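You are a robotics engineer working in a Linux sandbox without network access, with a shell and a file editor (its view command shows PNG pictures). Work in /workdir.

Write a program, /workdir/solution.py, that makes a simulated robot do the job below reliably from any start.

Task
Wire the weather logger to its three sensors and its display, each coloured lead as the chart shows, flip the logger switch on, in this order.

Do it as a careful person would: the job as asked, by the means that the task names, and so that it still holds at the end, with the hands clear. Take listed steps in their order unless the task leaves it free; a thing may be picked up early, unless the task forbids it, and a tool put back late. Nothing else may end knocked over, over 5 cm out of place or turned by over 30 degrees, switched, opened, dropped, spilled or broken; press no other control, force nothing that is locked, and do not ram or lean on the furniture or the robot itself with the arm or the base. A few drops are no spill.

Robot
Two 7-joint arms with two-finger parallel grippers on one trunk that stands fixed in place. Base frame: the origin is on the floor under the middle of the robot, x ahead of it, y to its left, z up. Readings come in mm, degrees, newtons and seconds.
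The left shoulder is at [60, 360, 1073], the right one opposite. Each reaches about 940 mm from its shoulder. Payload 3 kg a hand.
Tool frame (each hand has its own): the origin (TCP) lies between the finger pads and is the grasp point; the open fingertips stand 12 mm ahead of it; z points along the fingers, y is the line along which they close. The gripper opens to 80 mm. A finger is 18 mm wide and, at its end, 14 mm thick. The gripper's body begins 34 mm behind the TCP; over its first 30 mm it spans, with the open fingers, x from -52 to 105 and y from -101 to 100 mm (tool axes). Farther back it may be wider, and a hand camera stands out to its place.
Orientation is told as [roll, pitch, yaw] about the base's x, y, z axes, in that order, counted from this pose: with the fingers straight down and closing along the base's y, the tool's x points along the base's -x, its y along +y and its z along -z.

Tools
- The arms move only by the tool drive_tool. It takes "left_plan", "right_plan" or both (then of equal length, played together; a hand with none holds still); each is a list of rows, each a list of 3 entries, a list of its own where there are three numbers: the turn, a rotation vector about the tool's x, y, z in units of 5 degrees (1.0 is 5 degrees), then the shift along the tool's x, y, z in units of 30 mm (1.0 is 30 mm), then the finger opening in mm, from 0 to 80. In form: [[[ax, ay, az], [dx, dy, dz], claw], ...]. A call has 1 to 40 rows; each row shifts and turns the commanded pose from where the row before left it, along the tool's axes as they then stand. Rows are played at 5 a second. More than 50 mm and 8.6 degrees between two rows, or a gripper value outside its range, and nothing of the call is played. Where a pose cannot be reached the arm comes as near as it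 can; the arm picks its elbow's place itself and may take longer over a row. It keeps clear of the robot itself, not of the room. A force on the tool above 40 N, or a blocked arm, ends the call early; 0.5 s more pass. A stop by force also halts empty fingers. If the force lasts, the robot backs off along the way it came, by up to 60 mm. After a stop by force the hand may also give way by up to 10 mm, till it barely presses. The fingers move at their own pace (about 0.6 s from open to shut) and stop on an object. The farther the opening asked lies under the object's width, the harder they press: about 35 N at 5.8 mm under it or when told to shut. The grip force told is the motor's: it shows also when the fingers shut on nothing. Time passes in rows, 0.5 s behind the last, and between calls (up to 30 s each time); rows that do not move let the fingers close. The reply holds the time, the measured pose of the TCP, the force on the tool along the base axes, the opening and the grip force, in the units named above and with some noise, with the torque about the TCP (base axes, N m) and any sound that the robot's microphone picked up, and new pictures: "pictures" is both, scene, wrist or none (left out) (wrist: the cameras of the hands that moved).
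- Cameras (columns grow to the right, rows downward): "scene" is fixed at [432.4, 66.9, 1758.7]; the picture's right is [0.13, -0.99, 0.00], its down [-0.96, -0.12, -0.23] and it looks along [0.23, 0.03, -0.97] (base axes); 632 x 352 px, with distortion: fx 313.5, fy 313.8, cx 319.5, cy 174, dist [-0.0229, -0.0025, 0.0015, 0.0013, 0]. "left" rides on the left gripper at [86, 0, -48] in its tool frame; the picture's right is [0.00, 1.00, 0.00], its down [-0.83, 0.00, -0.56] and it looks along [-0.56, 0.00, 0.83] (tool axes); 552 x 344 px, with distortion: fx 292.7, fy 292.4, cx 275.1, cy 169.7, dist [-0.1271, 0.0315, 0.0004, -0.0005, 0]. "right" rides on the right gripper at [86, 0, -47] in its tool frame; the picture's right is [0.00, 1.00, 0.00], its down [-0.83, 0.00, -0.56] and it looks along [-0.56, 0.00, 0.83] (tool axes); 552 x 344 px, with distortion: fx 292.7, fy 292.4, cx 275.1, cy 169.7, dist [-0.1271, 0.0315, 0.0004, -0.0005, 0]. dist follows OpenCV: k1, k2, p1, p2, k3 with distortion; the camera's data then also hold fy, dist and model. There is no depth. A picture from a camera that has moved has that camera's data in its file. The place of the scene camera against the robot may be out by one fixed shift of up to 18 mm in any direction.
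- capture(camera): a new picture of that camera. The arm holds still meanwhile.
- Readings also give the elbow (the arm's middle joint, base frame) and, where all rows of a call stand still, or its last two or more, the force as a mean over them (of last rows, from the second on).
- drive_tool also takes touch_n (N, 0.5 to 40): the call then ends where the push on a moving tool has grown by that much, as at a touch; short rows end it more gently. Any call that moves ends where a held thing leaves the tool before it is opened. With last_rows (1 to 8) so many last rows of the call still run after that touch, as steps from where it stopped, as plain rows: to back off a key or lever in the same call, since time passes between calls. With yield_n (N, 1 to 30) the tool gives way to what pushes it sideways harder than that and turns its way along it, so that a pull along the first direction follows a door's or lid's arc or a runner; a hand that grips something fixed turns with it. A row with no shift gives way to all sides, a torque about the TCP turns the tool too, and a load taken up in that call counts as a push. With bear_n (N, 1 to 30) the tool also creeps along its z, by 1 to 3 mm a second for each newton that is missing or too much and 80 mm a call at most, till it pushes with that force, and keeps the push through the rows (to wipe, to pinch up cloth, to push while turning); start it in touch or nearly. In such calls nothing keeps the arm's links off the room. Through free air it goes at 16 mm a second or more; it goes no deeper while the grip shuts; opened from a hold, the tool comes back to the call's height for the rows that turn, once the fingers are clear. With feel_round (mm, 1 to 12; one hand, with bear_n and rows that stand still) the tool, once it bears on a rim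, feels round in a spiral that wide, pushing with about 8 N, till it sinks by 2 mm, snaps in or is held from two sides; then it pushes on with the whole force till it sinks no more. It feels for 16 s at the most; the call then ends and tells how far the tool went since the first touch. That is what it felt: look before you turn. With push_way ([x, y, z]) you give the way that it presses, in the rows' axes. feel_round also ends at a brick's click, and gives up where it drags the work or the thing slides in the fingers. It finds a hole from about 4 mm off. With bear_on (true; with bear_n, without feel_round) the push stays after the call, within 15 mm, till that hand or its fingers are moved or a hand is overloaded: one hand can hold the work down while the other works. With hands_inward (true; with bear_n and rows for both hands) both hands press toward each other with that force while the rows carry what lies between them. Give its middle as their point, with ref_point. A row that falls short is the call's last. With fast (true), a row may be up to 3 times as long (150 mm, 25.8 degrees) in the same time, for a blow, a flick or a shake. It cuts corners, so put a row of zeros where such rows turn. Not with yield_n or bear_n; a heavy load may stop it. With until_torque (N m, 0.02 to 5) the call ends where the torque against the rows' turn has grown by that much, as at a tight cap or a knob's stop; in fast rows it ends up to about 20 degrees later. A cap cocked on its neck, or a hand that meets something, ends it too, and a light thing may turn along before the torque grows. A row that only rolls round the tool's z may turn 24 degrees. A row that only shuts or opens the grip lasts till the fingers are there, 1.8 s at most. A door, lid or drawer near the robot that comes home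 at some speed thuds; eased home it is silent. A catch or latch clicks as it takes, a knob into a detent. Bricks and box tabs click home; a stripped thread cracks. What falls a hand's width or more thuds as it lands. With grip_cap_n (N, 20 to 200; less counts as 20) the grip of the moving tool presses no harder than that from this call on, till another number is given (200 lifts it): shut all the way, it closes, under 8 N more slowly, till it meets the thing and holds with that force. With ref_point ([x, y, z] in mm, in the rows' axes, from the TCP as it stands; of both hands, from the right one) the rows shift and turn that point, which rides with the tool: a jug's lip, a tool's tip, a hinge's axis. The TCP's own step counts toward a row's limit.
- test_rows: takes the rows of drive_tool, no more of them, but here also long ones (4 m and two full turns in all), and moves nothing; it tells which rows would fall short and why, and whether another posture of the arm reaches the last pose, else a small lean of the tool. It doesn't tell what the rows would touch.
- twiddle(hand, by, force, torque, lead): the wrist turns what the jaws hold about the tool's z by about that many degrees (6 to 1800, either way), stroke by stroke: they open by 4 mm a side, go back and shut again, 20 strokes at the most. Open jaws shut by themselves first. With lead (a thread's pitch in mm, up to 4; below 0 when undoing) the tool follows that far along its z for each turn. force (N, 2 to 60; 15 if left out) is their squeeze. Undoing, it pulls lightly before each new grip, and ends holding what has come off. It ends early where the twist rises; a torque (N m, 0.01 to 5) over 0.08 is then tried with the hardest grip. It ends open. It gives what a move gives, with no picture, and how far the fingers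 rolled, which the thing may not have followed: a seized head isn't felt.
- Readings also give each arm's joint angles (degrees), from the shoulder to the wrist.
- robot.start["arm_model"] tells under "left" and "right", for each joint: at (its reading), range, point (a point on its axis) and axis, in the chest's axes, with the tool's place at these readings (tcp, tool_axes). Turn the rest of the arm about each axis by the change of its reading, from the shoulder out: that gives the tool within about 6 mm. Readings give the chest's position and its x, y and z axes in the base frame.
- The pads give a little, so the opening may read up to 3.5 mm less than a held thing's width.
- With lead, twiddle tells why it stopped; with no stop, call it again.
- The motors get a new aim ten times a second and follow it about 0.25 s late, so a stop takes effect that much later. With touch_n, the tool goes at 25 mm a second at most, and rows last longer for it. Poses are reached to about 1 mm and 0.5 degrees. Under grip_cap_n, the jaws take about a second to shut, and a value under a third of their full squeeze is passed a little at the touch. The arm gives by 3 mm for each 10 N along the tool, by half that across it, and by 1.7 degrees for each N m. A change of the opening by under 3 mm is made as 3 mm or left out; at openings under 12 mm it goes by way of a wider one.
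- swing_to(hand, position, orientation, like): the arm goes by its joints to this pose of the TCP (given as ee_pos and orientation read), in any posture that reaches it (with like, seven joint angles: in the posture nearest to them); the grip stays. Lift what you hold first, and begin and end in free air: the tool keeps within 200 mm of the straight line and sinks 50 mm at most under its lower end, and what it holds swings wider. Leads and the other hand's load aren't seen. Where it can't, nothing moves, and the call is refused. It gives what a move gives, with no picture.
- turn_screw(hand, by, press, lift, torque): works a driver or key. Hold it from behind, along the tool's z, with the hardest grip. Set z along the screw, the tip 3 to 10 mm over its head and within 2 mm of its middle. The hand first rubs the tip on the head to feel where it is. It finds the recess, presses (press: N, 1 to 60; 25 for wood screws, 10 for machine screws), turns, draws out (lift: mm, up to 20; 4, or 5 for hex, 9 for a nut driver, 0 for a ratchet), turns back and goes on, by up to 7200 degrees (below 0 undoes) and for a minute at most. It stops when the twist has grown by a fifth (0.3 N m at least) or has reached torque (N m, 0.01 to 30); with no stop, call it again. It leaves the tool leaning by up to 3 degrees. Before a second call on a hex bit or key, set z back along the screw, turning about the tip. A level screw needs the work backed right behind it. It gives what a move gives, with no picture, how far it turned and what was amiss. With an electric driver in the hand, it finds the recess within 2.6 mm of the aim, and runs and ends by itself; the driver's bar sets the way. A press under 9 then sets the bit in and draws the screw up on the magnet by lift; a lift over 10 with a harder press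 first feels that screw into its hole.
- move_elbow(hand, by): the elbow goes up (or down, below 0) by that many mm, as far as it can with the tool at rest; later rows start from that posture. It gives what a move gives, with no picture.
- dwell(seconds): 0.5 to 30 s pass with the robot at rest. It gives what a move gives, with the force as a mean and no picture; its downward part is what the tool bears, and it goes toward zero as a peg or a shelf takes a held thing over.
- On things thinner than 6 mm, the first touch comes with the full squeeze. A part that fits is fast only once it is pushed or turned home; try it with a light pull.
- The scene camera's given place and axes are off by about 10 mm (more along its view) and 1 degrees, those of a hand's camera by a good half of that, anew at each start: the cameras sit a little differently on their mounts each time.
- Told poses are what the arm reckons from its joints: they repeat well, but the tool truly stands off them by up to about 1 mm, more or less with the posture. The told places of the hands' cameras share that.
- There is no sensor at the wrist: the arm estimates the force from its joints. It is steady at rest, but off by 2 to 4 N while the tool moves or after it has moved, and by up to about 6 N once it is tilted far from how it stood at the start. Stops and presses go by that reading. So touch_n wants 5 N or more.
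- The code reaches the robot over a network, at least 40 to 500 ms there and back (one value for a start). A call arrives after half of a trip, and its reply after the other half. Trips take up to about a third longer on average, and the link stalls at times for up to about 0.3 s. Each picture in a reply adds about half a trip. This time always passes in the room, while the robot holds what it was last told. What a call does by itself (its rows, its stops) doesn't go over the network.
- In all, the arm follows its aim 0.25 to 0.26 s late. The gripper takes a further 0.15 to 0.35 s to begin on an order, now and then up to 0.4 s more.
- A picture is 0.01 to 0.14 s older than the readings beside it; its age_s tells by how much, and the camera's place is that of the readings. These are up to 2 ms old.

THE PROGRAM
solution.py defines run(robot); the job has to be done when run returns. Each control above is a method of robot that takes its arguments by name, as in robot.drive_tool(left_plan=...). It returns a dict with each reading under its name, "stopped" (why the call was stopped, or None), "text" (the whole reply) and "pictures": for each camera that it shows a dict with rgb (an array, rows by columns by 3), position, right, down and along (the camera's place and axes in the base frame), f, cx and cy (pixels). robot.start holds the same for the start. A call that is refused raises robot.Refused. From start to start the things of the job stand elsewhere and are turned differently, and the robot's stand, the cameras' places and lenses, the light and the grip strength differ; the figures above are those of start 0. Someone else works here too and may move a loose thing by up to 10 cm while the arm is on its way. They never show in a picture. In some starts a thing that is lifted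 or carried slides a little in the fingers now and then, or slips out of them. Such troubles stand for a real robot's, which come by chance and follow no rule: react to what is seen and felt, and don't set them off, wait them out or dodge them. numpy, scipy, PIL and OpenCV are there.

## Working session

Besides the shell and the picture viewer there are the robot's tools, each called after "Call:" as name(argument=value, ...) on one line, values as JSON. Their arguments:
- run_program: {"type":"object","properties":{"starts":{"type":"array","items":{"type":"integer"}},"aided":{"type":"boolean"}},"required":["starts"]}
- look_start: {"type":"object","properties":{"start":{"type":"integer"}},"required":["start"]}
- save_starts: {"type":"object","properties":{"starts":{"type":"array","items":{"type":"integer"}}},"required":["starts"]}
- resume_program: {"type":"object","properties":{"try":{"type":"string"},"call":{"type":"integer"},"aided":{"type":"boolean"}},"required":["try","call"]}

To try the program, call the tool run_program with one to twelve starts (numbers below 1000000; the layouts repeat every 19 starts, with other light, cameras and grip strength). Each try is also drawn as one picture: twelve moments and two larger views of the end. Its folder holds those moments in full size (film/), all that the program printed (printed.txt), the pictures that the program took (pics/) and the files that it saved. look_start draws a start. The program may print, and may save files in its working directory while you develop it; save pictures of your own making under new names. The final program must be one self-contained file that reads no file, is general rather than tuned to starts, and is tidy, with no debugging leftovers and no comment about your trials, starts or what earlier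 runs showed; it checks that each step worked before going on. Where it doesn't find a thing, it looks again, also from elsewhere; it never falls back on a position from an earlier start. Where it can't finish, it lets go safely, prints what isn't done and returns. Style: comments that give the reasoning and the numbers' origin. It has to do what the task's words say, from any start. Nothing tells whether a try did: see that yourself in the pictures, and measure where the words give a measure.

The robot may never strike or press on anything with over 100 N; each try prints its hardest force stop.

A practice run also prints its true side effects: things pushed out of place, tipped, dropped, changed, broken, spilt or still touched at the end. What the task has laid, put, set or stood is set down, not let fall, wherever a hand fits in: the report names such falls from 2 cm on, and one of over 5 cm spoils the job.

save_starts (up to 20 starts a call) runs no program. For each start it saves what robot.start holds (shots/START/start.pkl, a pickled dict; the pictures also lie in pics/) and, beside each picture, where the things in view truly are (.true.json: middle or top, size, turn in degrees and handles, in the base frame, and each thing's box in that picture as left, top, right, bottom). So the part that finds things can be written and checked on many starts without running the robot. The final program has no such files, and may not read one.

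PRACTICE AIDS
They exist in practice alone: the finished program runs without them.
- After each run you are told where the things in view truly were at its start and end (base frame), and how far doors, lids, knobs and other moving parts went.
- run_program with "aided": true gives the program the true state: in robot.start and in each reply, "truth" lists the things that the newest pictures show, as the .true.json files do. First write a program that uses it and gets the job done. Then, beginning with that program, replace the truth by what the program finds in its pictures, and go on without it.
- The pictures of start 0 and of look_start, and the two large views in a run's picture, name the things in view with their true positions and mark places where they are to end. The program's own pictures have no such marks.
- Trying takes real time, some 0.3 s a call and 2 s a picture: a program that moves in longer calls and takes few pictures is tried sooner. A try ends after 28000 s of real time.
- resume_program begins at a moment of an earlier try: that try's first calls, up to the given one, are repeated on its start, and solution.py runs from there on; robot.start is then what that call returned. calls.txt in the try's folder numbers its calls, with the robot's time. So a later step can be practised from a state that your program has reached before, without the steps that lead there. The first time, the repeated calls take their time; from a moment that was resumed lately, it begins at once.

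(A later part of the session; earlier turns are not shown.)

```bash
cd /workdir && cat dev/p/g*.py; cat dev/S.py; cat dev/F.py
```

```text
# ---------------------------------------------------------------- getting about and looking over the table

REST = {'left': (-240, 500, 320, -15, 0), 'right': (-200, -370, 320, -15, 0)}
FREE_X = -135.0         # this far from the devices the hand has room to turn any way
# The loose plugs, the places that each lead covers, the leads that lie under another, and the plugs that are home.
Scene = namedtuple('Scene', 'plugs cords under wired')


def raised(pose, height=ABOVE_ALL):
    """A pose higher up and a little backward, as the sensors' heads overhang."""
    rise = max(0.0, height - pose[2])
    return shifted(pose, *-0.15 * rise * direction(pose[4]), rise)


def leaning(pose, lean):
    return np.array([*pose[:3], lean, pose[4]])


def landing(pose):
    """The last 5 mm down to a pose, a row for each, so that the table is not met with a knock."""
    return [shifted(pose, z=z) for z in range(5, -1, -1)]


def rest(arm):
    """Take a hand up and out of the other's way, and leave its arm in the same posture each time."""
    pose = REST[arm.side]
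    if not arm.is_at(pose) and not arm.move(raised(arm.pose), pose):
        # A swing frees a joint that is at its end, but it needs room round the hand.
        arm.move(shifted(arm.pose, x=FREE_X - 40 - arm.pose[0], z=20), touch_n=GUARD_N)
        arm.move(raised(arm.pose), touch_n=GUARD_N)
        if arm.pose[2] < 150 or np.linalg.norm(arm.force) > GUARD_N:
            raise Trouble(f'the {arm.side} hand cannot rise')
    for higher in (0, 30, 60, 90):      # where a swing is refused, another height may open a way
        if arm.is_at(pose) and arm.elbow_is_up():
            break
        with suppress(arm.rig.robot.Refused):
            arm.swing(shifted(pose, z=higher))
        arm.move(pose)
    if not arm.is_at(pose):
        raise Trouble(f'the {arm.side} hand cannot get out of the way')


def way_in(arm, poses, opening):
    """A way from rest to the first pose, after which the arm can follow the others; or None.

    Coming straight down near the shoulder may tip the elbow over, till a joint ends. The second
    way comes down farther out and then across, still above the leads.
    """
    outside = np.array([FREE_X - 15, 0.75 * REST[arm.side][1], 110, -25, 0])
    for way in ([raised(poses[0]), poses[0]], [outside, poses[0]]):
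        if clearance([arm.pose, *way], opening) > 6 and arm.reaches([*way, *poses[1:]]):
            return way
    return None


def travel(arm, way, opening):
    arm.claw = float(opening)
    if not arm.move(*way) and not arm.move(way[-1], touch_n=GUARD_N):
        raise Trouble(f'the {arm.side} hand did not get to its place')


def survey(rig, wanted):
    """Look over the table, from more places if fewer plugs show than wanted (a count for each colour)."""
    sightings, cords = [], {colour: np.zeros(TABLE.shape[:2], bool) for colour in KINDS}
    for x, left_y, right_y in ((-240, 500, 0), (-190, 330, -120), (-290, 680, 110)):
        views = []
        for arm, y in zip(rig.arms, (left_y, right_y)):
            travel(arm, [(x, y, *REST[arm.side][2:])], arm.claw)
            views.append(arm.look())
            rest(arm)
        for view, colour in product(views, KINDS):
            cords[colour] |= table_cells(view, lead_mask(view.rgb, colour), CORD_RADIUS)
            sightings += [(abs(plug.y - view.camera[1, 3]), plug) for plug in find_plugs(view, colour)]
        plugs = []
        for _, plug in sorted(sightings):       # the view from nearest overhead counts
            if all(other.colour != plug.colour or apart(other, plug) > BODY for other in plugs):
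                plugs.append(plug)
        if all(sum(plug.colour == colour for plug in plugs) >= count for colour, count in wanted.items()):
            break
    under = [colour for colour in KINDS if lies_under(cords, colour)]
    return Scene(plugs, {colour: TABLE[cells] for colour, cells in cords.items()}, under, list(rig.wired))


def apart(one, other):
    return np.hypot(one.x - other.x, one.y - other.y)


def plugs_of(scene, colour):
    """A lead's loose plugs from right to left."""
    return sorted((plug for plug in scene.plugs if plug.colour == colour), key=lambda plug: plug.y)


def other_cords(scene, colour):
    return np.concatenate([cells for other, cells in scene.cords.items() if other != colour])


def solids_round(scene, plug):
    """All plugs but this one, as things to keep the hand off."""
    others = [other for other in scene.plugs if other.colour != plug.colour or apart(other, plug) > BODY]
    return [solid for other in others + scene.wired for solid in plug_solids(other)]


@contextmanager
def attempt(rig):
    """A step that may fail. Either way it ends with the hands empty and at rest, ready to look again."""
    try:
        yield
    except (Trouble, rig.robot.Refused) as trouble:
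        print('Setback:', trouble)
        for arm in rig.arms:
            put_down(arm)
            if arm.pose[2] < ABOVE_ALL:     # gently, in case a cord has caught on a finger
                arm.move(raised(arm.pose), touch_n=GUARD_N)
    for arm in rig.arms:
        rest(arm)


@contextmanager
def trying(rig, plug, hold):
    """Note a hold that fails on a plug, so that another one is chosen while the plug lies there."""
    rig.failed.append((plug, hold))
    yield
    rig.failed.pop()


def untried(rig, plug, holds):
    failed = [hold for other, hold in rig.failed if other.colour == plug.colour and apart(other, plug) < 6]
    return [hold for hold in holds if hold not in failed]


# ---------------------------------------------------------------- moving plugs

# How the hand holds a plug: turned from its heading, leaning, with the TCP so far behind the body's
# middle, the fingertips so high above the table, and opened so much wider than it beforehand.
Grasp = namedtuple('Grasp', 'turn lean back gap slack')
LOW = 2.0               # the table's height is known to 1.5 mm
# At 32 degrees the hand passes under the sensors' heads while its camera still clears the table;
# 8 mm back leaves the fingers clear of the device when the plug is home.
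WIRING_GRASPS = [Grasp(0, 32, 8, LOW, slack) for slack in (12, 7)]
# Just to move a plug any hold will do; at 5.4 mm the fingertips stay above a cord that lies beside it.
MOVING_GRASPS = [Grasp(turn_by, lean, 0, gap, slack)
                 for gap, slack in ((LOW, 12), (5.4, 7)) for lean in (0, 30) for turn_by in (0, 180)]
# Last come holds at either end of the body, for a plug whose other end is hemmed in.
MOVING_GRASPS += [Grasp(turn_by, lean, back, LOW, 7) for turn_by, lean in ((0, 0), (180, 33)) for back in (-9, 9)]
# For a cord the fingertips go right down to the table.
CORD_GRASPS = [Grasp(turn_by, 0, 0, 0.0, 10) for turn_by in (0, 180)]
# Lean, distance beyond the plug and height of the shut fingertips; the last passes over a screw tab.
RAKES = ((10, 13, 4.0), (24, 11, 4.0), (33, 7, 4.0), (33, 6, 6.6))
LIFT = 22.0             # enough to pass over another plug
# A place on a plug's route. The wrist turns best with the hand upright, so a route may ask for that.
Stop = namedtuple('Stop', 'x y heading lift upright', defaults=(LIFT, False))


def hand_pose(x, y, heading, grasp):
    """Where the hand holds a plug that lies on the table."""
    lean = np.radians(grasp.lean)
    tip = 9 * np.sin(lean) + 12 * np.cos(lean)      # how far the fingers' lowest edge is under the TCP
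    return np.array([*([x, y] - grasp.back * direction(heading)), grasp.gap + tip, grasp.lean,
                     wrapped(heading + grasp.turn)])


def hand_way(grasp, route):
    return [leaning(shifted(hand_pose(*stop[:3], grasp), z=stop.lift), 0 if stop.upright else grasp.lean)
            for stop in route]


def descent(plug, grasp):
    """The pose from which a plug is measured, a pose just over it, and the grasp itself.

    An upright hand measures best, which matters for wiring; a leaning one needs less room.
    """
    pose = hand_pose(plug.x, plug.y, plug.heading, grasp)
    upright = grasp in WIRING_GRASPS or grasp.lean == 0
    return [leaning(shifted(pose, z=80), 0) if upright else raised(pose, 95), shifted(pose, z=25), pose]


def has_room(scene, plug, grasp):
    """Whether the hand can come down on a plug without touching a fixture, a plug or a cord."""
    poses, opening = descent(plug, grasp), KINDS[plug.colour].width + grasp.slack
    along, across, _ = np.abs((other_cords(scene, plug.colour) - poses[-1][:3]) @ turn('z', plug.heading)).T
    # Fingers that stay above the cords mind only one that runs over the plug itself.
    reach = opening / 2 + 15 if grasp.gap < 2 * CORD_RADIUS else 4
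    if ((along < 11) & (across < reach)).sum() > 8:
        return False
    return clearance(poses, opening, solids_round(scene, plug)) > 3.0


def choose_grasp(arms, scene, plug, grasps, route):
    """The first arm, grasp and way in by which a plug can be taken along a route; or None."""
    for grasp in untried(arms[0].rig, plug, grasps):
        poses, opening = descent(plug, grasp) + hand_way(grasp, route), KINDS[plug.colour].width + grasp.slack
        headings = np.array(poses)[:, 4]
        wraps = np.abs(headings).max() > 170 or np.abs(np.diff(headings)).max() > 180
        if wraps or not has_room(scene, plug, grasp) or clearance(poses[2:], opening) < 2.0:
            continue
        for arm in arms:
            way = not arm.is_cramped_at(poses[2]) and way_in(arm, poses, opening)
            if way:
                return arm, grasp, way
    return None


def measure(arm, plug):
    """A plug as it shows from close by. It may have been moved while the hand was on its way."""
    overlap, seen = fit_plug(arm.look(), plug)
    if overlap < GOOD_OVERLAP or apart(seen, plug) > 12 or abs(seen.heading - plug.heading) > 12:
        raise Trouble(f'the {plug.colour} plug is not where it was')
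    return seen


def check_held(arm, colour):
    """A plug held by its sides keeps the fingers 0.8 mm under its width apart."""
    if abs(arm.opening - (KINDS[colour].width - 0.8)) > 1.2:
        raise Trouble(f'the {colour} plug is not held by its sides (opening {arm.opening:.1f} mm)')


def pick(plug, arm, grasp, way):
    """Take hold of a plug; gives how much higher the hand stands than it was meant to."""
    opening = KINDS[plug.colour].width + grasp.slack
    with trying(arm.rig, plug, grasp):
        travel(arm, way, opening)
        _, over, pose = descent(measure(arm, plug), grasp)
        if not (clearance([arm.pose, over, pose], opening) > 1.0
                and arm.move(over, pace=CARRY) and arm.move(*landing(pose), touch_n=GUARD_N)):
            raise Trouble(f'no room for the fingers at the {plug.colour} plug')
        if grasp in WIRING_GRASPS:
            arm.settle(pose)
        arm.grip(0)
        check_held(arm, plug.colour)
    return arm.pose[2] - pose[2]


def carry(arm, colour, way, **options):
    for pose in way:
        arrived = arm.move(pose, pace=CARRY, **options)
        check_held(arm, colour)
        if not arrived and not arm.move(pose, touch_n=GUARD_N):
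            raise Trouble(f'the hand was stopped while carrying the {colour} plug')


def put_down(arm):
    """Lay down what the hand holds, if anything, away from the devices."""
    if arm.claw == 0 and arm.opening > 1:
        x, y, z, lean, heading = arm.pose
        if x > FREE_X and y < ROW_END and z > SOCKET_Z:
            arm.move((FREE_X + 15, y, z, lean, heading), touch_n=2 * GUARD_N)
        for share in (1, 0.5):      # near its shoulder the wrist doesn't bend far enough for the full lean
            low = hand_pose(*arm.pose[[0, 1, 4]], Grasp(0, share * lean, 0, LOW + 0.6, 0))
            if arm.move(*landing(low), touch_n=GUARD_N) or arm.rig.reply['stopped']:
                break
        arm.grip(arm.opening + 9)
        arm.move(shifted(arm.pose, z=30), pace=CARRY)


def shift_plug(rig, scene, plug, *route):
    """Lay a plug down in a free place at the end of a route; tells whether there was a way to."""
    route = [Stop(plug.x, plug.y, plug.heading), *route]
    there = plug._replace(x=route[-1].x, y=route[-1].y, heading=route[-1].heading)
    grasps = [grasp for grasp in MOVING_GRASPS if has_room(scene, there, grasp)]
    choice = choose_grasp(rig.arms if plug.y + there.y > 0 else rig.arms[::-1], scene, plug, grasps, route)
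    if choice:
        arm, grasp, _ = choice
        pick(plug, *choice)
        carry(arm, plug.colour, hand_way(grasp, route), touch_n=GUARD_N)    # the dragged cord may snag
        put_down(arm)
    return bool(choice)


def rake_way(plug, lean, beyond, gap):
    """Poses to look at a plug, to come down behind it, and to draw it out."""
    body, *_, nose = plug_parts(plug.colour)
    far_side = apply(plug_matrix(plug), body + nose)[:, 0].max()
    start = hand_pose(far_side + beyond, plug.y, 0, Grasp(0, lean, 0, gap, 0))
    end = hand_pose(FREE_X + 12, plug.y, 0, Grasp(0, 10, 0, 4.5, 0))
    return [np.array([-85, plug.y, 100, 0, 0]), shifted(start, x=-20, z=35), shifted(start, z=12), start, end]


def rake_plug(rig, scene, plug):
    """Draw a plug away from the devices with shut fingers; tells whether there was a way to.

    A hand that closes on a plug lying along the row stands out 103 mm toward the devices. Facing
    them it is slim, so it can reach behind the plug.
    """
    if plug.x < FREE_X + 10:
        return False
    for style, arm in product(untried(rig, plug, RAKES), rig.arms if plug.y > 0 else rig.arms[::-1]):
        poses = rake_way(plug, *style)
        if clearance(poses, 0) < 2.5 or clearance(poses[2:4], 0, solids_round(scene, plug)) < 1:
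            continue
        way = way_in(arm, poses, 0)
        if way:
            with trying(rig, plug, style):
                travel(arm, way, 0)
                _, near, *stroke = rake_way(measure(arm, plug), *style)
                if not (arm.move(near, pace=CARRY) and arm.move(*stroke, touch_n=GUARD_N)):
                    raise Trouble(f'the hand touched something at the {plug.colour} plug')
            arm.move(shifted(arm.pose, x=8, z=10))
            return True
    return False


def draw_ends(scene, plug, hold, length):
    """Places to which a hold on a lead, with a length of cord to a plug, can go so that the plug follows."""
    straight = heading_of([hold.x - plug.x, hold.y - plug.y])
    twins = [other for other in scene.wired if other.colour == plug.colour]
    # A plug in front of the devices is best drawn out aslant; elsewhere its lead keeps to its lane.
    for slant, by in product((35, 15, 0, -12, -25) if plug.y < ROW_END + 50 else (0, 10), (80, 45)):
        heading = np.clip(straight + np.sign(straight) * slant, -180, 180)
        end = Stop(*[plug.x, plug.y] + (length + by) * direction(heading), heading)
        slack = all(apart(end, twin) < LEAD_SPAN - length - 40 for twin in twins)
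        # Nearer to the robot the arm folds up; to the right the table ends, to the left the view.
        if slack and -340 < end.x < -50 and -245 < end.y < 865:
            yield end


def tow_plug(rig, scene, plug):
    """Move a plug by pulling on its lead's other plug; tells whether there was a way to."""
    other = max(plugs_of(scene, plug.colour), key=lambda other: apart(other, plug))
    ends = draw_ends(scene, plug, other, LEAD_SPAN)
    return other != plug and any(shift_plug(rig, scene, other, end) for end in ends)


def along_cord(scene, plug):
    """Spots on the cord behind a plug, 15 mm apart and pointing toward it, each with its length of cord."""
    cells, spot = scene.cords[plug.colour][:, :2], plug
    for length in range(15, int(LEAD_SPAN) - 45, 15):
        near = cells[np.linalg.norm(cells - [spot.x, spot.y] + 15 * direction(spot.heading), axis=1) < 10]
        if len(near) < 10:
            return
        x, y = near.mean(0)
        spot = spot._replace(x=x, y=y, heading=heading_of([spot.x - x, spot.y - y]))
        if length >= 45:        # from here on the fingers are clear of the boot
            yield spot, length


def drag_cord(rig, scene, plug):
    """Move a plug by pulling on its cord; tells whether there was a way to."""
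    ways = ((spot, end) for spot, length in along_cord(scene, plug) for end in draw_ends(scene, plug, spot, length))
    for spot, end in ways:
        route = [Stop(spot.x, spot.y, spot.heading), end._replace(heading=spot.heading)]
        choice = choose_grasp(rig.arms if plug.y > 0 else rig.arms[::-1], scene, spot, CORD_GRASPS, route)
        if choice:
            arm, grasp, way = choice
            with trying(rig, spot, grasp):
                travel(arm, way, KINDS[plug.colour].width + grasp.slack)
                _, over, pose = descent(spot, grasp)
                arm.move(over, *landing(pose), touch_n=GUARD_N)
                if not (arm.is_at(pose) and 1 < arm.grip(0) < 2 * CORD_RADIUS + 1):
                    raise Trouble(f'the {plug.colour} cord is not between the fingers')
            arm.move(*hand_way(grasp, route), touch_n=GUARD_N)
            put_down(arm)
            return True
    return False


def free_plug(rig, scene, plug):
    """Draw away a plug that can't be taken, or a neighbour that hems it in; tells whether there was a way to."""
    near = [other for other in scene.plugs if other.colour != plug.colour and apart(other, plug) < 60]
    return (any(tow_plug(rig, scene, other) for other in [*near, plug])
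            or any(drag_cord(rig, scene, other) for other in [plug, *near]))


LANES_X = (-290.0, -220.0, -150.0, -80.0)       # 70 mm apart, which leaves room for the fingers
ASIDE_Y = ROW_END + 110.0                       # where the trailing plug of a lead laid aside ends


def touching(scene, colour):
    """The other leads that touch this one."""
    own = KDTree(scene.cords[colour])
    return [other for other, cells in scene.cords.items() if other != colour and (own.query(cells)[0] < 2.5).any()]


def pull_to_lane(rig, scene, plug, lane):
    """One step toward taking a plug to the far end of a lane; tells whether one was open."""
    # First past the other leads' left plugs, then into the lane early, as the trailing plug cuts corners.
    entry = [Stop(min(plug.x, lane), max(plug.y, ROW_END + 40), plug.heading),
             Stop(lane, max(plug.y, ASIDE_Y + 20), plug.heading)]
    if any(shift_plug(rig, scene, plug, *entry, Stop(lane, ASIDE_Y + LEAD_SPAN + more, 90)) for more in (0, -40, 45)):
        return True
    # By the row's end only a hand that leans to the left fits, and it doesn't reach the lane's end.
    if ROW_END < plug.y < ASIDE_Y + 20 and shift_plug(rig, scene, plug, Stop(plug.x, ASIDE_Y + 50, plug.heading)):
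        return True
    return rake_plug(rig, scene, plug)


def lay_aside(rig, scene, colour, lane):
    """One step toward pulling a lead out to the left; tells whether one was open."""
    plugs, middle = plugs_of(scene, colour), scene.cords[colour][:, 1].max() - LEAD_SPAN / 2
    leading = [plug for plug in plugs[::-1] if plug.y > middle]     # either plug of a lead bent double
    # The right plug would follow its cord and hook a lead that it crosses, unless it starts farther out.
    if leading and plugs[0].y < middle and plugs[0].x > lane + 30 and touching(scene, colour):
        if shift_plug(rig, scene, plugs[0], Stop(lane, plugs[0].y + 30, -110)):
            return True
    return any(pull_to_lane(rig, scene, plug, lane) for plug in leading)


def deal_lanes(scene):
    """A lane for each lead, in the order in which their left ends lie, the outermost first."""
    y = min(cells[:, 1].max() for cells in scene.cords.values()) - BODY / 2     # as far left as all leads reach
    xs = {colour: cells[np.abs(cells[:, 1] - y).argsort()[:80], 0].mean() for colour, cells in scene.cords.items()}
    return dict(zip(sorted(xs, key=xs.get), LANES_X))


def loosen(rig, scene, colour, lane):
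    """Move a lead in any other way where its left plug can't be got at; tells whether there was one."""
    plugs = plugs_of(scene, colour)
    if not plugs:
        return False
    stuck = plugs[-1]
    if len(plugs) == 1:     # the other one is hidden, at the far end of the cord
        x, y, _ = max(scene.cords[colour], key=lambda cell: abs(cell[1] - stuck.y))
        stuck = stuck._replace(x=x, y=y)
    return (free_plug(rig, scene, stuck) or rake_plug(rig, scene, plugs[0])
            or pull_to_lane(rig, scene, plugs[0], lane) or free_plug(rig, scene, plugs[0]))


def straighten(rig, scene, colour, lane):
    """Put a trailing plug that has cut the corner into its lane; tells whether it was moved."""
    end = Stop(lane, scene.cords[colour][:, 1].max() - BODY / 2 - LEAD_SPAN, -90)
    return any(abs(plug.x - lane) > 25 and plug.y < end.y + LEAD_SPAN / 2 and shift_plug(rig, scene, plug, end)
               for plug in plugs_of(scene, colour))


def pull_apart(rig, scene, colour, other, lanes):
    """Part a lead in its lane from another that it has taken along; tells whether there was a way to.

    Leads that are twisted together follow each other. They have to part when the right hand holds
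    one back while the left takes the other farther away than the two are long.
    """
    back = Stop(min(lanes[other], FREE_X - 15), ASIDE_Y - LEAD_SPAN - 110, -90)
    crossed = colour in scene.under or other in scene.under
    if not (crossed and any(shift_plug(rig, scene, plug, back) for plug in plugs_of(scene, other) if plug.heading < 0)):
        return False
    for arm in rig.arms:
        rest(arm)
    scene = survey(rig, {colour: 2, other: 2})
    pulled, held = plugs_of(scene, colour), plugs_of(scene, other)
    if pulled and held and other in touching(scene, colour):
        choice = choose_grasp([rig.right], scene, held[0], MOVING_GRASPS, [])
        if choice:
            pick(held[0], *choice)
            pull_to_lane(rig, scene, pulled[-1], lanes[colour])
            put_down(rig.right)
    return True


def tidy_lanes(rig, scene, laid, lanes):
    """One step toward having each lead that is laid aside alone in its lane; tells whether one was taken."""
    if any(straighten(rig, scene, colour, lanes[colour]) for colour in laid):
        return True
    return any(pull_apart(rig, scene, colour, other, lanes) for colour in laid for other in touching(scene, colour))


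def clear_front(rig):
    """Lay the leads side by side on the bare table left of the devices.

    Where they lie at first, the loops of wired leads would lie over the others and trap them.
    """
    lanes = {}
    for step in range(32):
        with attempt(rig):
            scene = survey(rig, dict.fromkeys(KINDS, 2))
            if not all(len(cells) for cells in scene.cords.values()):
                raise Trouble('not all leads show')
            lanes = lanes or deal_lanes(scene)
            in_front = [colour for colour in lanes if (scene.cords[colour][:, 1] < ROW_END + 40).sum() > 150]
            laid = [colour for colour in lanes
                    if colour not in in_front and scene.cords[colour][:, 1].max() > ROW_END + LEAD_SPAN]
            # A lead pulled from under another would take that one along, so it goes later.
            waiting = sorted((colour for colour in lanes if colour not in laid), key=scene.under.count)
            if step < 20 and tidy_lanes(rig, scene, laid, lanes):       # the last steps are kept for the front
                continue
            if any(lay_aside(rig, scene, colour, lanes[colour]) for colour in waiting):
                continue
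            if not in_front:
                return
            if not any(loosen(rig, scene, colour, lanes[colour]) for colour in in_front):
                rig.failed.clear()
                raise Trouble('no way to move the leads in front of the devices')
    raise Trouble('the leads could not be laid aside')




# ======== dev: scramble the leads before the job, to get layouts that the generator does not give
_clear = clear_front
def clear_front(rig):
    rng = np.random.default_rng(int(rig.robot.start['pictures']['scene']['rgb'].sum())); done = 0
    for _ in range(3):
        with attempt(rig):
            scene = survey(rig, dict.fromkeys(KINDS, 2))
            for _ in range(40):
                p = scene.plugs[rng.integers(len(scene.plugs))]; s = np.sign(p.heading)
                y = p.y + s * rng.uniform(0, 110); x = rng.uniform(-240, -115) if y < 330 else rng.uniform(-160, -40)
                if y > -240 and abs(x - p.x) > 30 and shift_plug(rig, scene, p, Stop(x, y, s * 90 + rng.uniform(-15, 15))): break
    print('scrambled at call', len(LOG.log))
    _clear(rig)


# ======== dev fault injection
_carry, _push, _run0 = carry, push_home, run
_budget = [6]
def _drop(arm, colour, what):
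    _budget[0] -= 1
    print('INJECT', what, colour, np.int32(arm.pose).tolist(), 'call', len(LOG.log))
    arm.grip(arm.opening + 8); arm.move(shifted(arm.pose, x=-3, z=22)); arm.grip(0); check_held(arm, colour)
def carry(arm, colour, way, **o):
    if _budget[0] and RNG.random() < (0.08 if o else 0.22):
        k = RNG.integers(2, len(way)) if len(way) > 2 else 1
        _carry(arm, colour, [*way[:k], way[k - 1] + RNG.random() * (way[k] - way[k - 1])], **o)
        _drop(arm, colour, 'carry')
    _carry(arm, colour, way, **o)
def push_home(arm, colour, mouth):
    r = RNG.random()
    if _budget[0] and r < 0.2:
        arm.move(shifted(mouth, -4)); _drop(arm, colour, 'mouth')
    if _budget[0] and r < 0.35:
        b = shifted(mouth, -4); arm.move(b); arm.settle(b); arm.move(shifted(arm.pose, x=10), pace=1.0, touch_n=FEEL_N)
        if r < 0.28: arm.move(shifted(arm.pose, x=KINDS[colour].nose / 3), pace=1.0, touch_n=12)
        _drop(arm, colour, 'half in')
    _push(arm, colour, mouth)
def run(robot):
    global RNG
    RNG = np.random.default_rng(int(robot.start['pictures']['scene']['rgb'].sum()))
    _run0(robot)
```

```bash
cd /workdir && cat dev/p/*.py > solution.py && python3 -m py_compile solution.py && awk 'length>120' solution.py | wc -l && (python3 -m pyflakes solution.py 2>&1 | head); ls; ls runs 2>/dev/null | tail -5; ls tries 2>/dev/null | tail
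```

```text
0
python3.13: No module named pyflakes
__pycache__
dev
pics
runs
shots
solution.py
start0
026_start185
026_start189
027_start179
028_start174
029_start182
```

```bash
cd /workdir && cp -r dev/p dev/p_030 && cp solution.py dev/solution_030.py
```

```text
(no output)
```

Call:
run_program(starts=[190,191,192,193,194,195,196,197,198,199,200,201], aided=false)

```text
start 190: the program ran to its end; ended at 1073 s after 516 calls; force stops 0; side effects: none; picture: runs/030_start190/film.png
truly, at the start (base frame, mm): blue lead middle [505.0, 144.0, 733.0]; blue plug middle [516.0, 347.0, 736.0], turned -2.0 degrees; blue plug middle [497.0, -60.0, 736.0], turned 178.0 degrees; red lead middle [529.0, 67.0, 733.0]; red plug middle [498.0, 269.0, 736.0], turned 14.0 degrees; red plug middle [549.0, -137.0, 736.0], turned -173.0 degrees; yellow lead middle [598.0, 55.0, 733.0]; yellow plug middle [601.0, 259.0, 736.0], turned -1.0 degrees; yellow plug middle [594.0, -148.0, 736.0], turned 179.0 degrees; green lead middle [654.0, 171.0, 733.0]; green plug middle [678.0, 371.0, 735.0], turned -7.0 degrees; green plug middle [629.0, -29.0, 735.0], turned 173.0 degrees; logger switch middle [727.0, 40.0, 815.0], slid to 0.0 (shut 0.0, open 22.0)
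truly, at the end (base frame, mm): blue lead middle [582.0, 196.0, 753.0]; blue plug middle [688.0, 232.0, 775.0], turned -90.0 degrees; blue plug middle [688.0, 157.0, 775.0], turned -90.0 degrees; red lead middle [584.0, -27.0, 752.0]; red plug middle [689.0, 7.0, 775.0], turned -90.0 degrees; red plug middle [689.0, -68.0, 775.0], turned -90.0 degrees; yellow lead middle [592.0, 206.0, 758.0]; yellow plug middle [688.0, 314.0, 775.0], turned -90.0 degrees; yellow plug middle [688.0, 107.0, 775.0], turned -90.0 degrees; green lead middle [593.0, -54.0, 758.0]; green plug middle [686.0, 57.0, 775.0], turned -90.0 degrees; green plug middle [687.0, -150.0, 775.0], turned -90.0 degrees; logger switch middle [727.0, 18.0, 815.0], slid to 22.0 (shut 0.0, open 22.0)
truly, parts that move: logger switch slides from 0 (shut) to 22 (open) mm: 0 at the start, 0 to 22 on the way, 22 at the end
Done: all eight plugs are home and the logger is on.

start 191: the program ran to its end; ended at 1016 s after 503 calls; force stops 0; side effects: none; picture: runs/030_start191/film.png
truly, at the start (base frame, mm): blue lead middle [433.0, 32.0, 733.0]; blue plug middle [465.0, 233.0, 736.0], turned -9.0 degrees; blue plug middle [402.0, -169.0, 736.0], turned 171.0 degrees; red lead middle [471.0, 57.0, 733.0]; red plug middle [502.0, 259.0, 736.0], turned -9.0 degrees; red plug middle [440.0, -144.0, 736.0], turned 171.0 degrees; yellow lead middle [566.0, 94.0, 733.0]; yellow plug middle [582.0, 297.0, 736.0], turned -5.0 degrees; yellow plug middle [549.0, -108.0, 736.0], turned 175.0 degrees; green lead middle [593.0, 16.0, 733.0]; green plug middle [598.0, 218.0, 735.0], turned -1.0 degrees; green plug middle [588.0, -185.0, 735.0], turned 179.0 degrees; logger switch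 middle [677.0, -10.0, 815.0], slid to 0.0 (shut 0.0, open 22.0)
truly, at the end (base frame, mm): blue lead middle [532.0, 146.0, 752.0]; blue plug middle [638.0, 182.0, 775.0], turned -90.0 degrees; blue plug middle [638.0, 107.0, 775.0], turned -90.0 degrees; red lead middle [534.0, -77.0, 752.0]; red plug middle [639.0, -43.0, 775.0], turned -90.0 degrees; red plug middle [639.0, -118.0, 775.0], turned -90.0 degrees; yellow lead middle [542.0, 155.0, 758.0]; yellow plug middle [638.0, 264.0, 775.0], turned -90.0 degrees; yellow plug middle [638.0, 57.0, 775.0], turned -90.0 degrees; green lead middle [542.0, -103.0, 758.0]; green plug middle [636.0, 7.0, 775.0], turned -90.0 degrees; green plug middle [636.0, -200.0, 775.0], turned -90.0 degrees; logger switch middle [677.0, -32.0, 815.0], slid to 22.0 (shut 0.0, open 22.0)
truly, parts that move: logger switch slides from 0 (shut) to 22 (open) mm: 0 at the start, 0 to 22 on the way, 22 at the end
Done: all eight plugs are home and the logger is on.

start 192: the program ran to its end; ended at 1170 s after 541 calls; force stops 0; side effects: none; picture: runs/030_start192/film.png
truly, at the start (base frame, mm): blue lead middle [446.0, 10.0, 733.0]; blue plug middle [479.0, 211.0, 736.0], turned -9.0 degrees; blue plug middle [413.0, -191.0, 736.0], turned 171.0 degrees; red lead middle [550.0, 120.0, 733.0]; red plug middle [598.0, 318.0, 736.0], turned -18.0 degrees; red plug middle [504.0, -79.0, 736.0], turned 167.0 degrees; yellow lead middle [601.0, 147.0, 733.0]; yellow plug middle [638.0, 346.0, 736.0], turned -10.0 degrees; yellow plug middle [561.0, -51.0, 736.0], turned 173.0 degrees; green lead middle [595.0, 43.0, 734.0]; green plug middle [587.0, 242.0, 735.0], turned -4.0 degrees; green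 plug middle [585.0, -157.0, 735.0], turned 171.0 degrees; logger switch middle [677.0, -10.0, 815.0], slid to 0.0 (shut 0.0, open 22.0)
truly, at the end (base frame, mm): blue lead middle [532.0, 146.0, 752.0]; blue plug middle [638.0, 182.0, 775.0], turned -90.0 degrees; blue plug middle [638.0, 107.0, 775.0], turned -90.0 degrees; red lead middle [534.0, -77.0, 752.0]; red plug middle [639.0, -43.0, 775.0], turned -90.0 degrees; red plug middle [639.0, -118.0, 775.0], turned -90.0 degrees; yellow lead middle [542.0, 159.0, 757.0]; yellow plug middle [638.0, 264.0, 775.0], turned -90.0 degrees; yellow plug middle [638.0, 57.0, 775.0], turned -90.0 degrees; green lead middle [543.0, -103.0, 758.0]; green plug middle [636.0, 7.0, 775.0], turned -90.0 degrees; green plug middle [637.0, -200.0, 775.0], turned -90.0 degrees; logger switch middle [677.0, -32.0, 815.0], slid to 22.0 (shut 0.0, open 22.0)
truly, parts that move: logger switch slides from 0 (shut) to 22 (open) mm: 0 at the start, 0 to 22 on the way, 22 at the end
Done: all eight plugs are home and the logger is on.

start 193: the program ran to its end; ended at 1116 s after 513 calls; force stops 1, the hardest at 50 N; side effects: none; picture: runs/030_start193/film.png
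truly, at the start (base frame, mm): blue lead middle [422.0, 26.0, 733.0]; blue plug middle [475.0, 222.0, 736.0], turned -15.0 degrees; blue plug middle [370.0, -171.0, 736.0], turned 165.0 degrees; red lead middle [503.0, 10.0, 733.0]; red plug middle [516.0, 213.0, 736.0], turned -4.0 degrees; red plug middle [489.0, -194.0, 736.0], turned 176.0 degrees; yellow lead middle [557.0, 79.0, 733.0]; yellow plug middle [555.0, 282.0, 736.0], turned 0.0 degrees; yellow plug middle [558.0, -125.0, 736.0], turned -180.0 degrees; green lead middle [598.0, 50.0, 733.0]; green plug middle [598.0, 252.0, 735.0], turned 0.0 degrees; green plug middle [598.0, -151.0, 735.0], turned 180.0 degrees; logger switch middle [677.0, -10.0, 815.0], slid to 0.0 (shut 0.0, open 22.0)
truly, at the end (base frame, mm): blue lead middle [532.0, 146.0, 752.0]; blue plug middle [638.0, 182.0, 775.0], turned -90.0 degrees; blue plug middle [638.0, 107.0, 775.0], turned -90.0 degrees; red lead middle [534.0, -77.0, 752.0]; red plug middle [639.0, -43.0, 775.0], turned -90.0 degrees; red plug middle [639.0, -118.0, 775.0], turned -90.0 degrees; yellow lead middle [542.0, 156.0, 757.0]; yellow plug middle [638.0, 264.0, 775.0], turned -90.0 degrees; yellow plug middle [638.0, 57.0, 775.0], turned -90.0 degrees; green lead middle [543.0, -104.0, 758.0]; green plug middle [636.0, 7.0, 775.0], turned -90.0 degrees; green plug middle [637.0, -200.0, 775.0], turned -90.0 degrees; logger switch middle [677.0, -32.0, 815.0], slid to 22.0 (shut 0.0, open 22.0)
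truly, parts that move: logger switch slides from 0 (shut) to 22 (open) mm: 0 at the start, 0 to 22 on the way, 22 at the end
Done: all eight plugs are home and the logger is on.

start 194: the program ran to its end; ended at 1185 s after 497 calls; force stops 0; side effects: none; picture: runs/030_start194/film.png
truly, at the start (base frame, mm): blue lead middle [523.0, -38.0, 733.0]; blue plug middle [565.0, 161.0, 736.0], turned -12.0 degrees; blue plug middle [481.0, -237.0, 736.0], turned 168.0 degrees; red lead middle [615.0, -22.0, 733.0]; red plug middle [611.0, 182.0, 736.0], turned 1.0 degrees; red plug middle [618.0, -226.0, 736.0], turned -179.0 degrees; yellow lead middle [667.0, 75.0, 733.0]; yellow plug middle [692.0, 277.0, 736.0], turned -7.0 degrees; yellow plug middle [642.0, -127.0, 736.0], turned 173.0 degrees; green lead middle [688.0, -15.0, 733.0]; green plug middle [690.0, 186.0, 735.0], turned -1.0 degrees; green plug middle [684.0, -217.0, 735.0], turned 179.0 degrees; logger switch middle [777.0, -60.0, 815.0], slid to 0.0 (shut 0.0, open 22.0)
truly, at the end (base frame, mm): blue lead middle [632.0, 96.0, 753.0]; blue plug middle [738.0, 132.0, 775.0], turned -90.0 degrees; blue plug middle [738.0, 57.0, 775.0], turned -90.0 degrees; red lead middle [634.0, -127.0, 752.0]; red plug middle [739.0, -93.0, 775.0], turned -90.0 degrees; red plug middle [739.0, -168.0, 775.0], turned -90.0 degrees; yellow lead middle [642.0, 106.0, 758.0]; yellow plug middle [738.0, 214.0, 775.0], turned -90.0 degrees; yellow plug middle [738.0, 7.0, 775.0], turned -90.0 degrees; green lead middle [643.0, -154.0, 758.0]; green plug middle [736.0, -43.0, 775.0], turned -90.0 degrees; green plug middle [737.0, -250.0, 775.0], turned -90.0 degrees; logger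 switch middle [777.0, -82.0, 815.0], slid to 22.0 (shut 0.0, open 22.0)
truly, parts that move: logger switch slides from 0 (shut) to 22 (open) mm: 0 at the start, 0 to 22 on the way, 22 at the end
Done: all eight plugs are home and the logger is on.

start 195: the program ran to its end; ended at 1050 s after 511 calls; force stops 0; side effects: none; picture: runs/030_start195/film.png
truly, at the start (base frame, mm): blue lead middle [466.0, -47.0, 733.0]; blue plug middle [450.0, 156.0, 736.0], turned 4.0 degrees; blue plug middle [481.0, -250.0, 736.0], turned -176.0 degrees; red lead middle [513.0, -82.0, 733.0]; red plug middle [513.0, 122.0, 736.0], turned 0.0 degrees; red plug middle [513.0, -286.0, 736.0], turned -180.0 degrees; yellow lead middle [555.0, -68.0, 733.0]; yellow plug middle [559.0, 135.0, 736.0], turned -1.0 degrees; yellow plug middle [551.0, -272.0, 736.0], turned 179.0 degrees; green lead middle [599.0, -41.0, 733.0]; green plug middle [604.0, 160.0, 735.0], turned -2.0 degrees; green plug middle [593.0, -243.0, 735.0], turned 178.0 degrees; logger switch middle [677.0, -110.0, 815.0], slid to 0.0 (shut 0.0, open 22.0)
truly, at the end (base frame, mm): blue lead middle [532.0, 46.0, 753.0]; blue plug middle [638.0, 82.0, 775.0], turned -90.0 degrees; blue plug middle [638.0, 7.0, 775.0], turned -90.0 degrees; red lead middle [534.0, -177.0, 752.0]; red plug middle [639.0, -143.0, 775.0], turned -90.0 degrees; red plug middle [639.0, -218.0, 775.0], turned -90.0 degrees; yellow lead middle [542.0, 56.0, 758.0]; yellow plug middle [638.0, 164.0, 775.0], turned -90.0 degrees; yellow plug middle [638.0, -43.0, 775.0], turned -90.0 degrees; green lead middle [542.0, -204.0, 758.0]; green plug middle [636.0, -93.0, 775.0], turned -90.0 degrees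; green plug middle [636.0, -300.0, 775.0], turned -90.0 degrees; logger switch middle [677.0, -132.0, 815.0], slid to 22.0 (shut 0.0, open 22.0)
truly, parts that move: logger switch slides from 0 (shut) to 22 (open) mm: 0 at the start, 0 to 22 on the way, 22 at the end
Done: all eight plugs are home and the logger is on.

start 196: the program ran to its end; ended at 1083 s after 521 calls; force stops 0; side effects: none; picture: runs/030_start196/film.png
truly, at the start (base frame, mm): blue lead middle [452.0, -60.0, 733.0]; blue plug middle [476.0, 142.0, 736.0], turned -7.0 degrees; blue plug middle [428.0, -262.0, 736.0], turned 173.0 degrees; red lead middle [529.0, -103.0, 733.0]; red plug middle [513.0, 99.0, 736.0], turned 1.0 degrees; red plug middle [542.0, -305.0, 736.0], turned -179.0 degrees; yellow lead middle [569.0, -12.0, 734.0]; yellow plug middle [557.0, 191.0, 736.0], turned -1.0 degrees; yellow plug middle [603.0, -212.0, 736.0], turned -166.0 degrees; green lead middle [587.0, -84.0, 733.0]; green plug middle [588.0, 117.0, 735.0], turned 0.0 degrees; green plug middle [585.0, -286.0, 735.0], turned 180.0 degrees; logger switch middle [677.0, -110.0, 815.0], slid to 0.0 (shut 0.0, open 22.0)
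truly, at the end (base frame, mm): blue lead middle [532.0, 45.0, 752.0]; blue plug middle [638.0, 82.0, 775.0], turned -90.0 degrees; blue plug middle [638.0, 7.0, 775.0], turned -90.0 degrees; red lead middle [534.0, -176.0, 752.0]; red plug middle [639.0, -143.0, 775.0], turned -90.0 degrees; red plug middle [639.0, -218.0, 775.0], turned -90.0 degrees; yellow lead middle [542.0, 56.0, 758.0]; yellow plug middle [638.0, 164.0, 775.0], turned -90.0 degrees; yellow plug middle [638.0, -43.0, 775.0], turned -90.0 degrees; green lead middle [542.0, -203.0, 757.0]; green plug middle [636.0, -93.0, 775.0], turned -90.0 degrees; green plug middle [636.0, -300.0, 774.0], turned -91.0 degrees; logger switch middle [677.0, -132.0, 815.0], slid to 22.0 (shut 0.0, open 22.0)
truly, parts that move: logger switch slides from 0 (shut) to 22 (open) mm: 0 at the start, 0 to 22 on the way, 22 at the end
Done: all eight plugs are home and the logger is on.

start 197: the program ran to its end; ended at 1300 s after 557 calls; force stops 0; side effects: none; picture: runs/030_start197/film.png
truly, at the start (base frame, mm): blue lead middle [557.0, 77.0, 733.0]; blue plug middle [545.0, 280.0, 736.0], turned 3.0 degrees; blue plug middle [569.0, -127.0, 736.0], turned -177.0 degrees; red lead middle [599.0, 136.0, 733.0]; red plug middle [592.0, 340.0, 736.0], turned 2.0 degrees; red plug middle [606.0, -67.0, 736.0], turned -178.0 degrees; yellow lead middle [652.0, 96.0, 733.0]; yellow plug middle [652.0, 300.0, 736.0], turned 0.0 degrees; yellow plug middle [652.0, -107.0, 736.0], turned -180.0 degrees; green lead middle [691.0, 76.0, 733.0]; green plug middle [683.0, 278.0, 735.0], turned 2.0 degrees; green plug middle [697.0, -125.0, 735.0], turned -178.0 degrees; logger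 switch middle [777.0, 40.0, 815.0], slid to 0.0 (shut 0.0, open 22.0)
truly, at the end (base frame, mm): blue lead middle [631.0, 195.0, 752.0]; blue plug middle [738.0, 232.0, 775.0], turned -91.0 degrees; blue plug middle [738.0, 157.0, 775.0], turned -90.0 degrees; red lead middle [634.0, -27.0, 752.0]; red plug middle [739.0, 7.0, 775.0], turned -90.0 degrees; red plug middle [739.0, -68.0, 775.0], turned -90.0 degrees; yellow lead middle [642.0, 206.0, 758.0]; yellow plug middle [738.0, 314.0, 775.0], turned -90.0 degrees; yellow plug middle [738.0, 107.0, 775.0], turned -90.0 degrees; green lead middle [642.0, -54.0, 757.0]; green plug middle [736.0, 58.0, 774.0], turned -90.0 degrees; green plug middle [737.0, -150.0, 775.0], turned -90.0 degrees; logger switch middle [777.0, 18.0, 815.0], slid to 22.0 (shut 0.0, open 22.0)
truly, parts that move: logger switch slides from 0 (shut) to 22 (open) mm: 0 at the start, 0 to 22 on the way, 22 at the end
Setback: the yellow plug is not held by its sides (opening 0.0 mm)
Setback: the green plug did not go into its socket
Done: all eight plugs are home and the logger is on.

start 198: the program ran to its end; ended at 1058 s after 509 calls; force stops 0; side effects: none; picture: runs/030_start198/film.png
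truly, at the start (base frame, mm): blue lead middle [437.0, 57.0, 733.0]; blue plug middle [440.0, 261.0, 736.0], turned -1.0 degrees; blue plug middle [433.0, -146.0, 736.0], turned 179.0 degrees; red lead middle [524.0, 29.0, 733.0]; red plug middle [509.0, 232.0, 736.0], turned 4.0 degrees; red plug middle [538.0, -175.0, 736.0], turned -176.0 degrees; yellow lead middle [585.0, 9.0, 733.0]; yellow plug middle [566.0, 212.0, 736.0], turned 6.0 degrees; yellow plug middle [605.0, -193.0, 736.0], turned -173.0 degrees; green lead middle [589.0, 178.0, 733.0]; green plug middle [510.0, 361.0, 735.0], turned 33.0 degrees; green plug middle [629.0, -18.0, 735.0], turned -172.0 degrees; logger switch middle [677.0, -10.0, 815.0], slid to 0.0 (shut 0.0, open 22.0)
truly, at the end (base frame, mm): blue lead middle [532.0, 147.0, 753.0]; blue plug middle [638.0, 182.0, 775.0], turned -90.0 degrees; blue plug middle [638.0, 107.0, 775.0], turned -90.0 degrees; red lead middle [534.0, -77.0, 752.0]; red plug middle [639.0, -43.0, 775.0], turned -90.0 degrees; red plug middle [639.0, -118.0, 775.0], turned -90.0 degrees; yellow lead middle [542.0, 155.0, 758.0]; yellow plug middle [638.0, 264.0, 775.0], turned -90.0 degrees; yellow plug middle [638.0, 57.0, 775.0], turned -90.0 degrees; green lead middle [542.0, -103.0, 758.0]; green plug middle [636.0, 7.0, 775.0], turned -90.0 degrees; green plug middle [636.0, -200.0, 775.0], turned -90.0 degrees; logger switch middle [677.0, -32.0, 815.0], slid to 22.0 (shut 0.0, open 22.0)
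truly, parts that move: logger switch slides from 0 (shut) to 22 (open) mm: 0 at the start, 0 to 22 on the way, 22 at the end
Done: all eight plugs are home and the logger is on.

start 199: the program ran to its end; ended at 1135 s after 504 calls; force stops 0; side effects: none; picture: runs/030_start199/film.png
truly, at the start (base frame, mm): blue lead middle [451.0, 134.0, 733.0]; blue plug middle [452.0, 338.0, 736.0], turned 0.0 degrees; blue plug middle [450.0, -69.0, 736.0], turned 180.0 degrees; red lead middle [507.0, 100.0, 733.0]; red plug middle [505.0, 304.0, 736.0], turned 0.0 degrees; red plug middle [509.0, -104.0, 736.0], turned -180.0 degrees; yellow lead middle [554.0, 66.0, 733.0]; yellow plug middle [560.0, 270.0, 736.0], turned -2.0 degrees; yellow plug middle [548.0, -137.0, 736.0], turned 178.0 degrees; green lead middle [595.0, 51.0, 733.0]; green plug middle [604.0, 252.0, 735.0], turned -3.0 degrees; green plug middle [585.0, -151.0, 735.0], turned 177.0 degrees; logger switch middle [677.0, 40.0, 815.0], slid to 0.0 (shut 0.0, open 22.0)
truly, at the end (base frame, mm): blue lead middle [532.0, 196.0, 753.0]; blue plug middle [638.0, 232.0, 775.0], turned -91.0 degrees; blue plug middle [638.0, 157.0, 775.0], turned -90.0 degrees; red lead middle [534.0, -27.0, 752.0]; red plug middle [639.0, 7.0, 775.0], turned -90.0 degrees; red plug middle [639.0, -68.0, 775.0], turned -90.0 degrees; yellow lead middle [542.0, 205.0, 758.0]; yellow plug middle [638.0, 314.0, 775.0], turned -90.0 degrees; yellow plug middle [638.0, 107.0, 775.0], turned -90.0 degrees; green lead middle [543.0, -53.0, 758.0]; green plug middle [636.0, 57.0, 775.0], turned -90.0 degrees; green plug middle [637.0, -150.0, 775.0], turned -90.0 degrees; logger switch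 middle [677.0, 18.0, 815.0], slid to 22.0 (shut 0.0, open 22.0)
truly, parts that move: logger switch slides from 0 (shut) to 22 (open) mm: 0 at the start, 0 to 22 on the way, 22 at the end
Done: all eight plugs are home and the logger is on.

start 200: the program ran to its end; ended at 1199 s after 509 calls; force stops 0; side effects: none; picture: runs/030_start200/film.png
truly, at the start (base frame, mm): blue lead middle [433.0, 24.0, 733.0]; blue plug middle [428.0, 227.0, 736.0], turned 1.0 degrees; blue plug middle [438.0, -179.0, 736.0], turned -179.0 degrees; red lead middle [514.0, -3.0, 733.0]; red plug middle [525.0, 201.0, 736.0], turned -3.0 degrees; red plug middle [502.0, -206.0, 736.0], turned 177.0 degrees; yellow lead middle [588.0, 56.0, 733.0]; yellow plug middle [570.0, 258.0, 736.0], turned 5.0 degrees; yellow plug middle [606.0, -147.0, 736.0], turned -175.0 degrees; green lead middle [621.0, 136.0, 733.0]; green plug middle [638.0, 336.0, 735.0], turned -7.0 degrees; green plug middle [609.0, -65.0, 735.0], turned 176.0 degrees; logger switch middle [677.0, -10.0, 815.0], slid to 0.0 (shut 0.0, open 22.0)
truly, at the end (base frame, mm): blue lead middle [532.0, 147.0, 753.0]; blue plug middle [638.0, 182.0, 775.0], turned -90.0 degrees; blue plug middle [638.0, 107.0, 775.0], turned -90.0 degrees; red lead middle [534.0, -77.0, 752.0]; red plug middle [639.0, -43.0, 775.0], turned -90.0 degrees; red plug middle [639.0, -118.0, 775.0], turned -90.0 degrees; yellow lead middle [542.0, 155.0, 758.0]; yellow plug middle [638.0, 264.0, 775.0], turned -90.0 degrees; yellow plug middle [638.0, 57.0, 775.0], turned -89.0 degrees; green lead middle [542.0, -104.0, 757.0]; green plug middle [636.0, 7.0, 775.0], turned -90.0 degrees; green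 plug middle [636.0, -200.0, 775.0], turned -90.0 degrees; logger switch middle [677.0, -32.0, 815.0], slid to 22.0 (shut 0.0, open 22.0)
truly, parts that move: logger switch slides from 0 (shut) to 22 (open) mm: 0 at the start, 0 to 22 on the way, 22 at the end
Done: all eight plugs are home and the logger is on.

start 201: the program ran to its end; ended at 1202 s after 588 calls; force stops 0; side effects: none; picture: runs/030_start201/film.png
truly, at the start (base frame, mm): blue lead middle [450.0, 0.0, 733.0]; blue plug middle [437.0, 203.0, 736.0], turned 4.0 degrees; blue plug middle [463.0, -203.0, 736.0], turned -176.0 degrees; red lead middle [515.0, -4.0, 733.0]; red plug middle [493.0, 198.0, 736.0], turned 6.0 degrees; red plug middle [537.0, -207.0, 736.0], turned -174.0 degrees; yellow lead middle [633.0, 130.0, 736.0]; yellow plug middle [640.0, 334.0, 736.0], turned 0.0 degrees; yellow plug middle [635.0, -73.0, 736.0], turned -175.0 degrees; green lead middle [613.0, 33.0, 734.0]; green plug middle [601.0, 232.0, 735.0], turned 1.0 degrees; green plug middle [605.0, -167.0, 735.0], turned 171.0 degrees; logger switch middle [677.0, -10.0, 815.0], slid to 0.0 (shut 0.0, open 22.0)
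truly, at the end (base frame, mm): blue lead middle [532.0, 146.0, 752.0]; blue plug middle [638.0, 182.0, 775.0], turned -90.0 degrees; blue plug middle [638.0, 107.0, 775.0], turned -90.0 degrees; red lead middle [534.0, -77.0, 752.0]; red plug middle [639.0, -43.0, 775.0], turned -90.0 degrees; red plug middle [639.0, -118.0, 775.0], turned -90.0 degrees; yellow lead middle [542.0, 158.0, 757.0]; yellow plug middle [638.0, 264.0, 775.0], turned -90.0 degrees; yellow plug middle [638.0, 57.0, 775.0], turned -90.0 degrees; green lead middle [542.0, -104.0, 757.0]; green plug middle [636.0, 7.0, 775.0], turned -90.0 degrees; green plug middle [636.0, -200.0, 775.0], turned -90.0 degrees; logger switch middle [677.0, -32.0, 815.0], slid to 22.0 (shut 0.0, open 22.0)
truly, parts that move: logger switch slides from 0 (shut) to 22 (open) mm: 0 at the start, 0 to 22 on the way, 22 at the end
Done: all eight plugs are home and the logger is on.
```

```bash
cd /workdir; ls runs/030_start193 runs/030_start193/film; head -c 1500 runs/030_start193/calls.txt; echo; grep -n -i -E "stop|force" runs/030_start193/calls.txt | cut -c1-260 | head -30
```

```text
runs/030_start193:
calls.txt
film
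film.png
pics
printed.txt
solution.py

runs/030_start193/film:
00_0s.png
01_42s.png
02_80s.png
03_105s.png
04_170s.png
05_260s.png
06_369s.png
07_513s.png
08_705s.png
09_826s.png
10_969s.png
11_1116s.png
1 2.2 s drive_tool
2 2.5 s capture
3 2.8 s capture
4 4.8 s drive_tool
5 5.0 s capture
6 5.3 s capture
7 8.2 s drive_tool
8 8.5 s capture
9 8.8 s capture
10 10.7 s drive_tool
11 11.0 s capture
12 11.3 s capture
13 14.1 s drive_tool
14 14.3 s capture
15 14.6 s capture
16 20.4 s drive_tool
17 20.6 s capture
18 21.0 s capture
19 22.4 s drive_tool
20 22.6 s capture
21 23.0 s capture
22 31.2 s drive_tool
23 37.1 s swing_to
24 38.2 s drive_tool
25 42.1 s drive_tool
26 46.6 s swing_to
27 47.7 s drive_tool
28 51.8 s drive_tool
29 53.9 s drive_tool
30 54.1 s capture
31 55.9 s drive_tool
32 56.1 s capture
33 58.2 s drive_tool
34 58.4 s capture
35 60.6 s drive_tool
36 60.9 s capture
37 65.0 s drive_tool
38 67.2 s swing_to
39 68.3 s drive_tool
40 71.7 s drive_tool
41 73.8 s drive_tool
42 74.0 s capture
43 75.8 s drive_tool
44 76.0 s capture
45 78.0 s drive_tool
46 78.2 s capture
47 80.4 s drive_tool
48 80.7 s capture
49 84.2 s drive_tool
50 86.8 s swing_to
51 87.9 s drive_tool
52 89.1 s drive_tool
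53 89.3 s capture
54 92.7 s drive_tool
55 93.8 s drive_tool
56 93.9 s capture
57 97.4 s drive_tool
58 99.7 s test_rows
59 103.7 s drive_tool
60 104.8 s drive_tool
61 105.0 s capture
62 107.0 s drive_tool
63 109.7 s drive_tool
64 111.4 s drive_tool
65 113.2 s drive_tool
66 120.8 s drive_tool
67 125.3 s drive_tool
68 141.3 s drive_tool
69 143.8 s drive_tool
70 145.5 s drive_tool
71 146.8 s drive_tool
72 151.6 s drive_tool
73 153.8 s swing_to
74 154.9 s drive_tool
75 156.1 s drive_tool
76 156.3 s c
```

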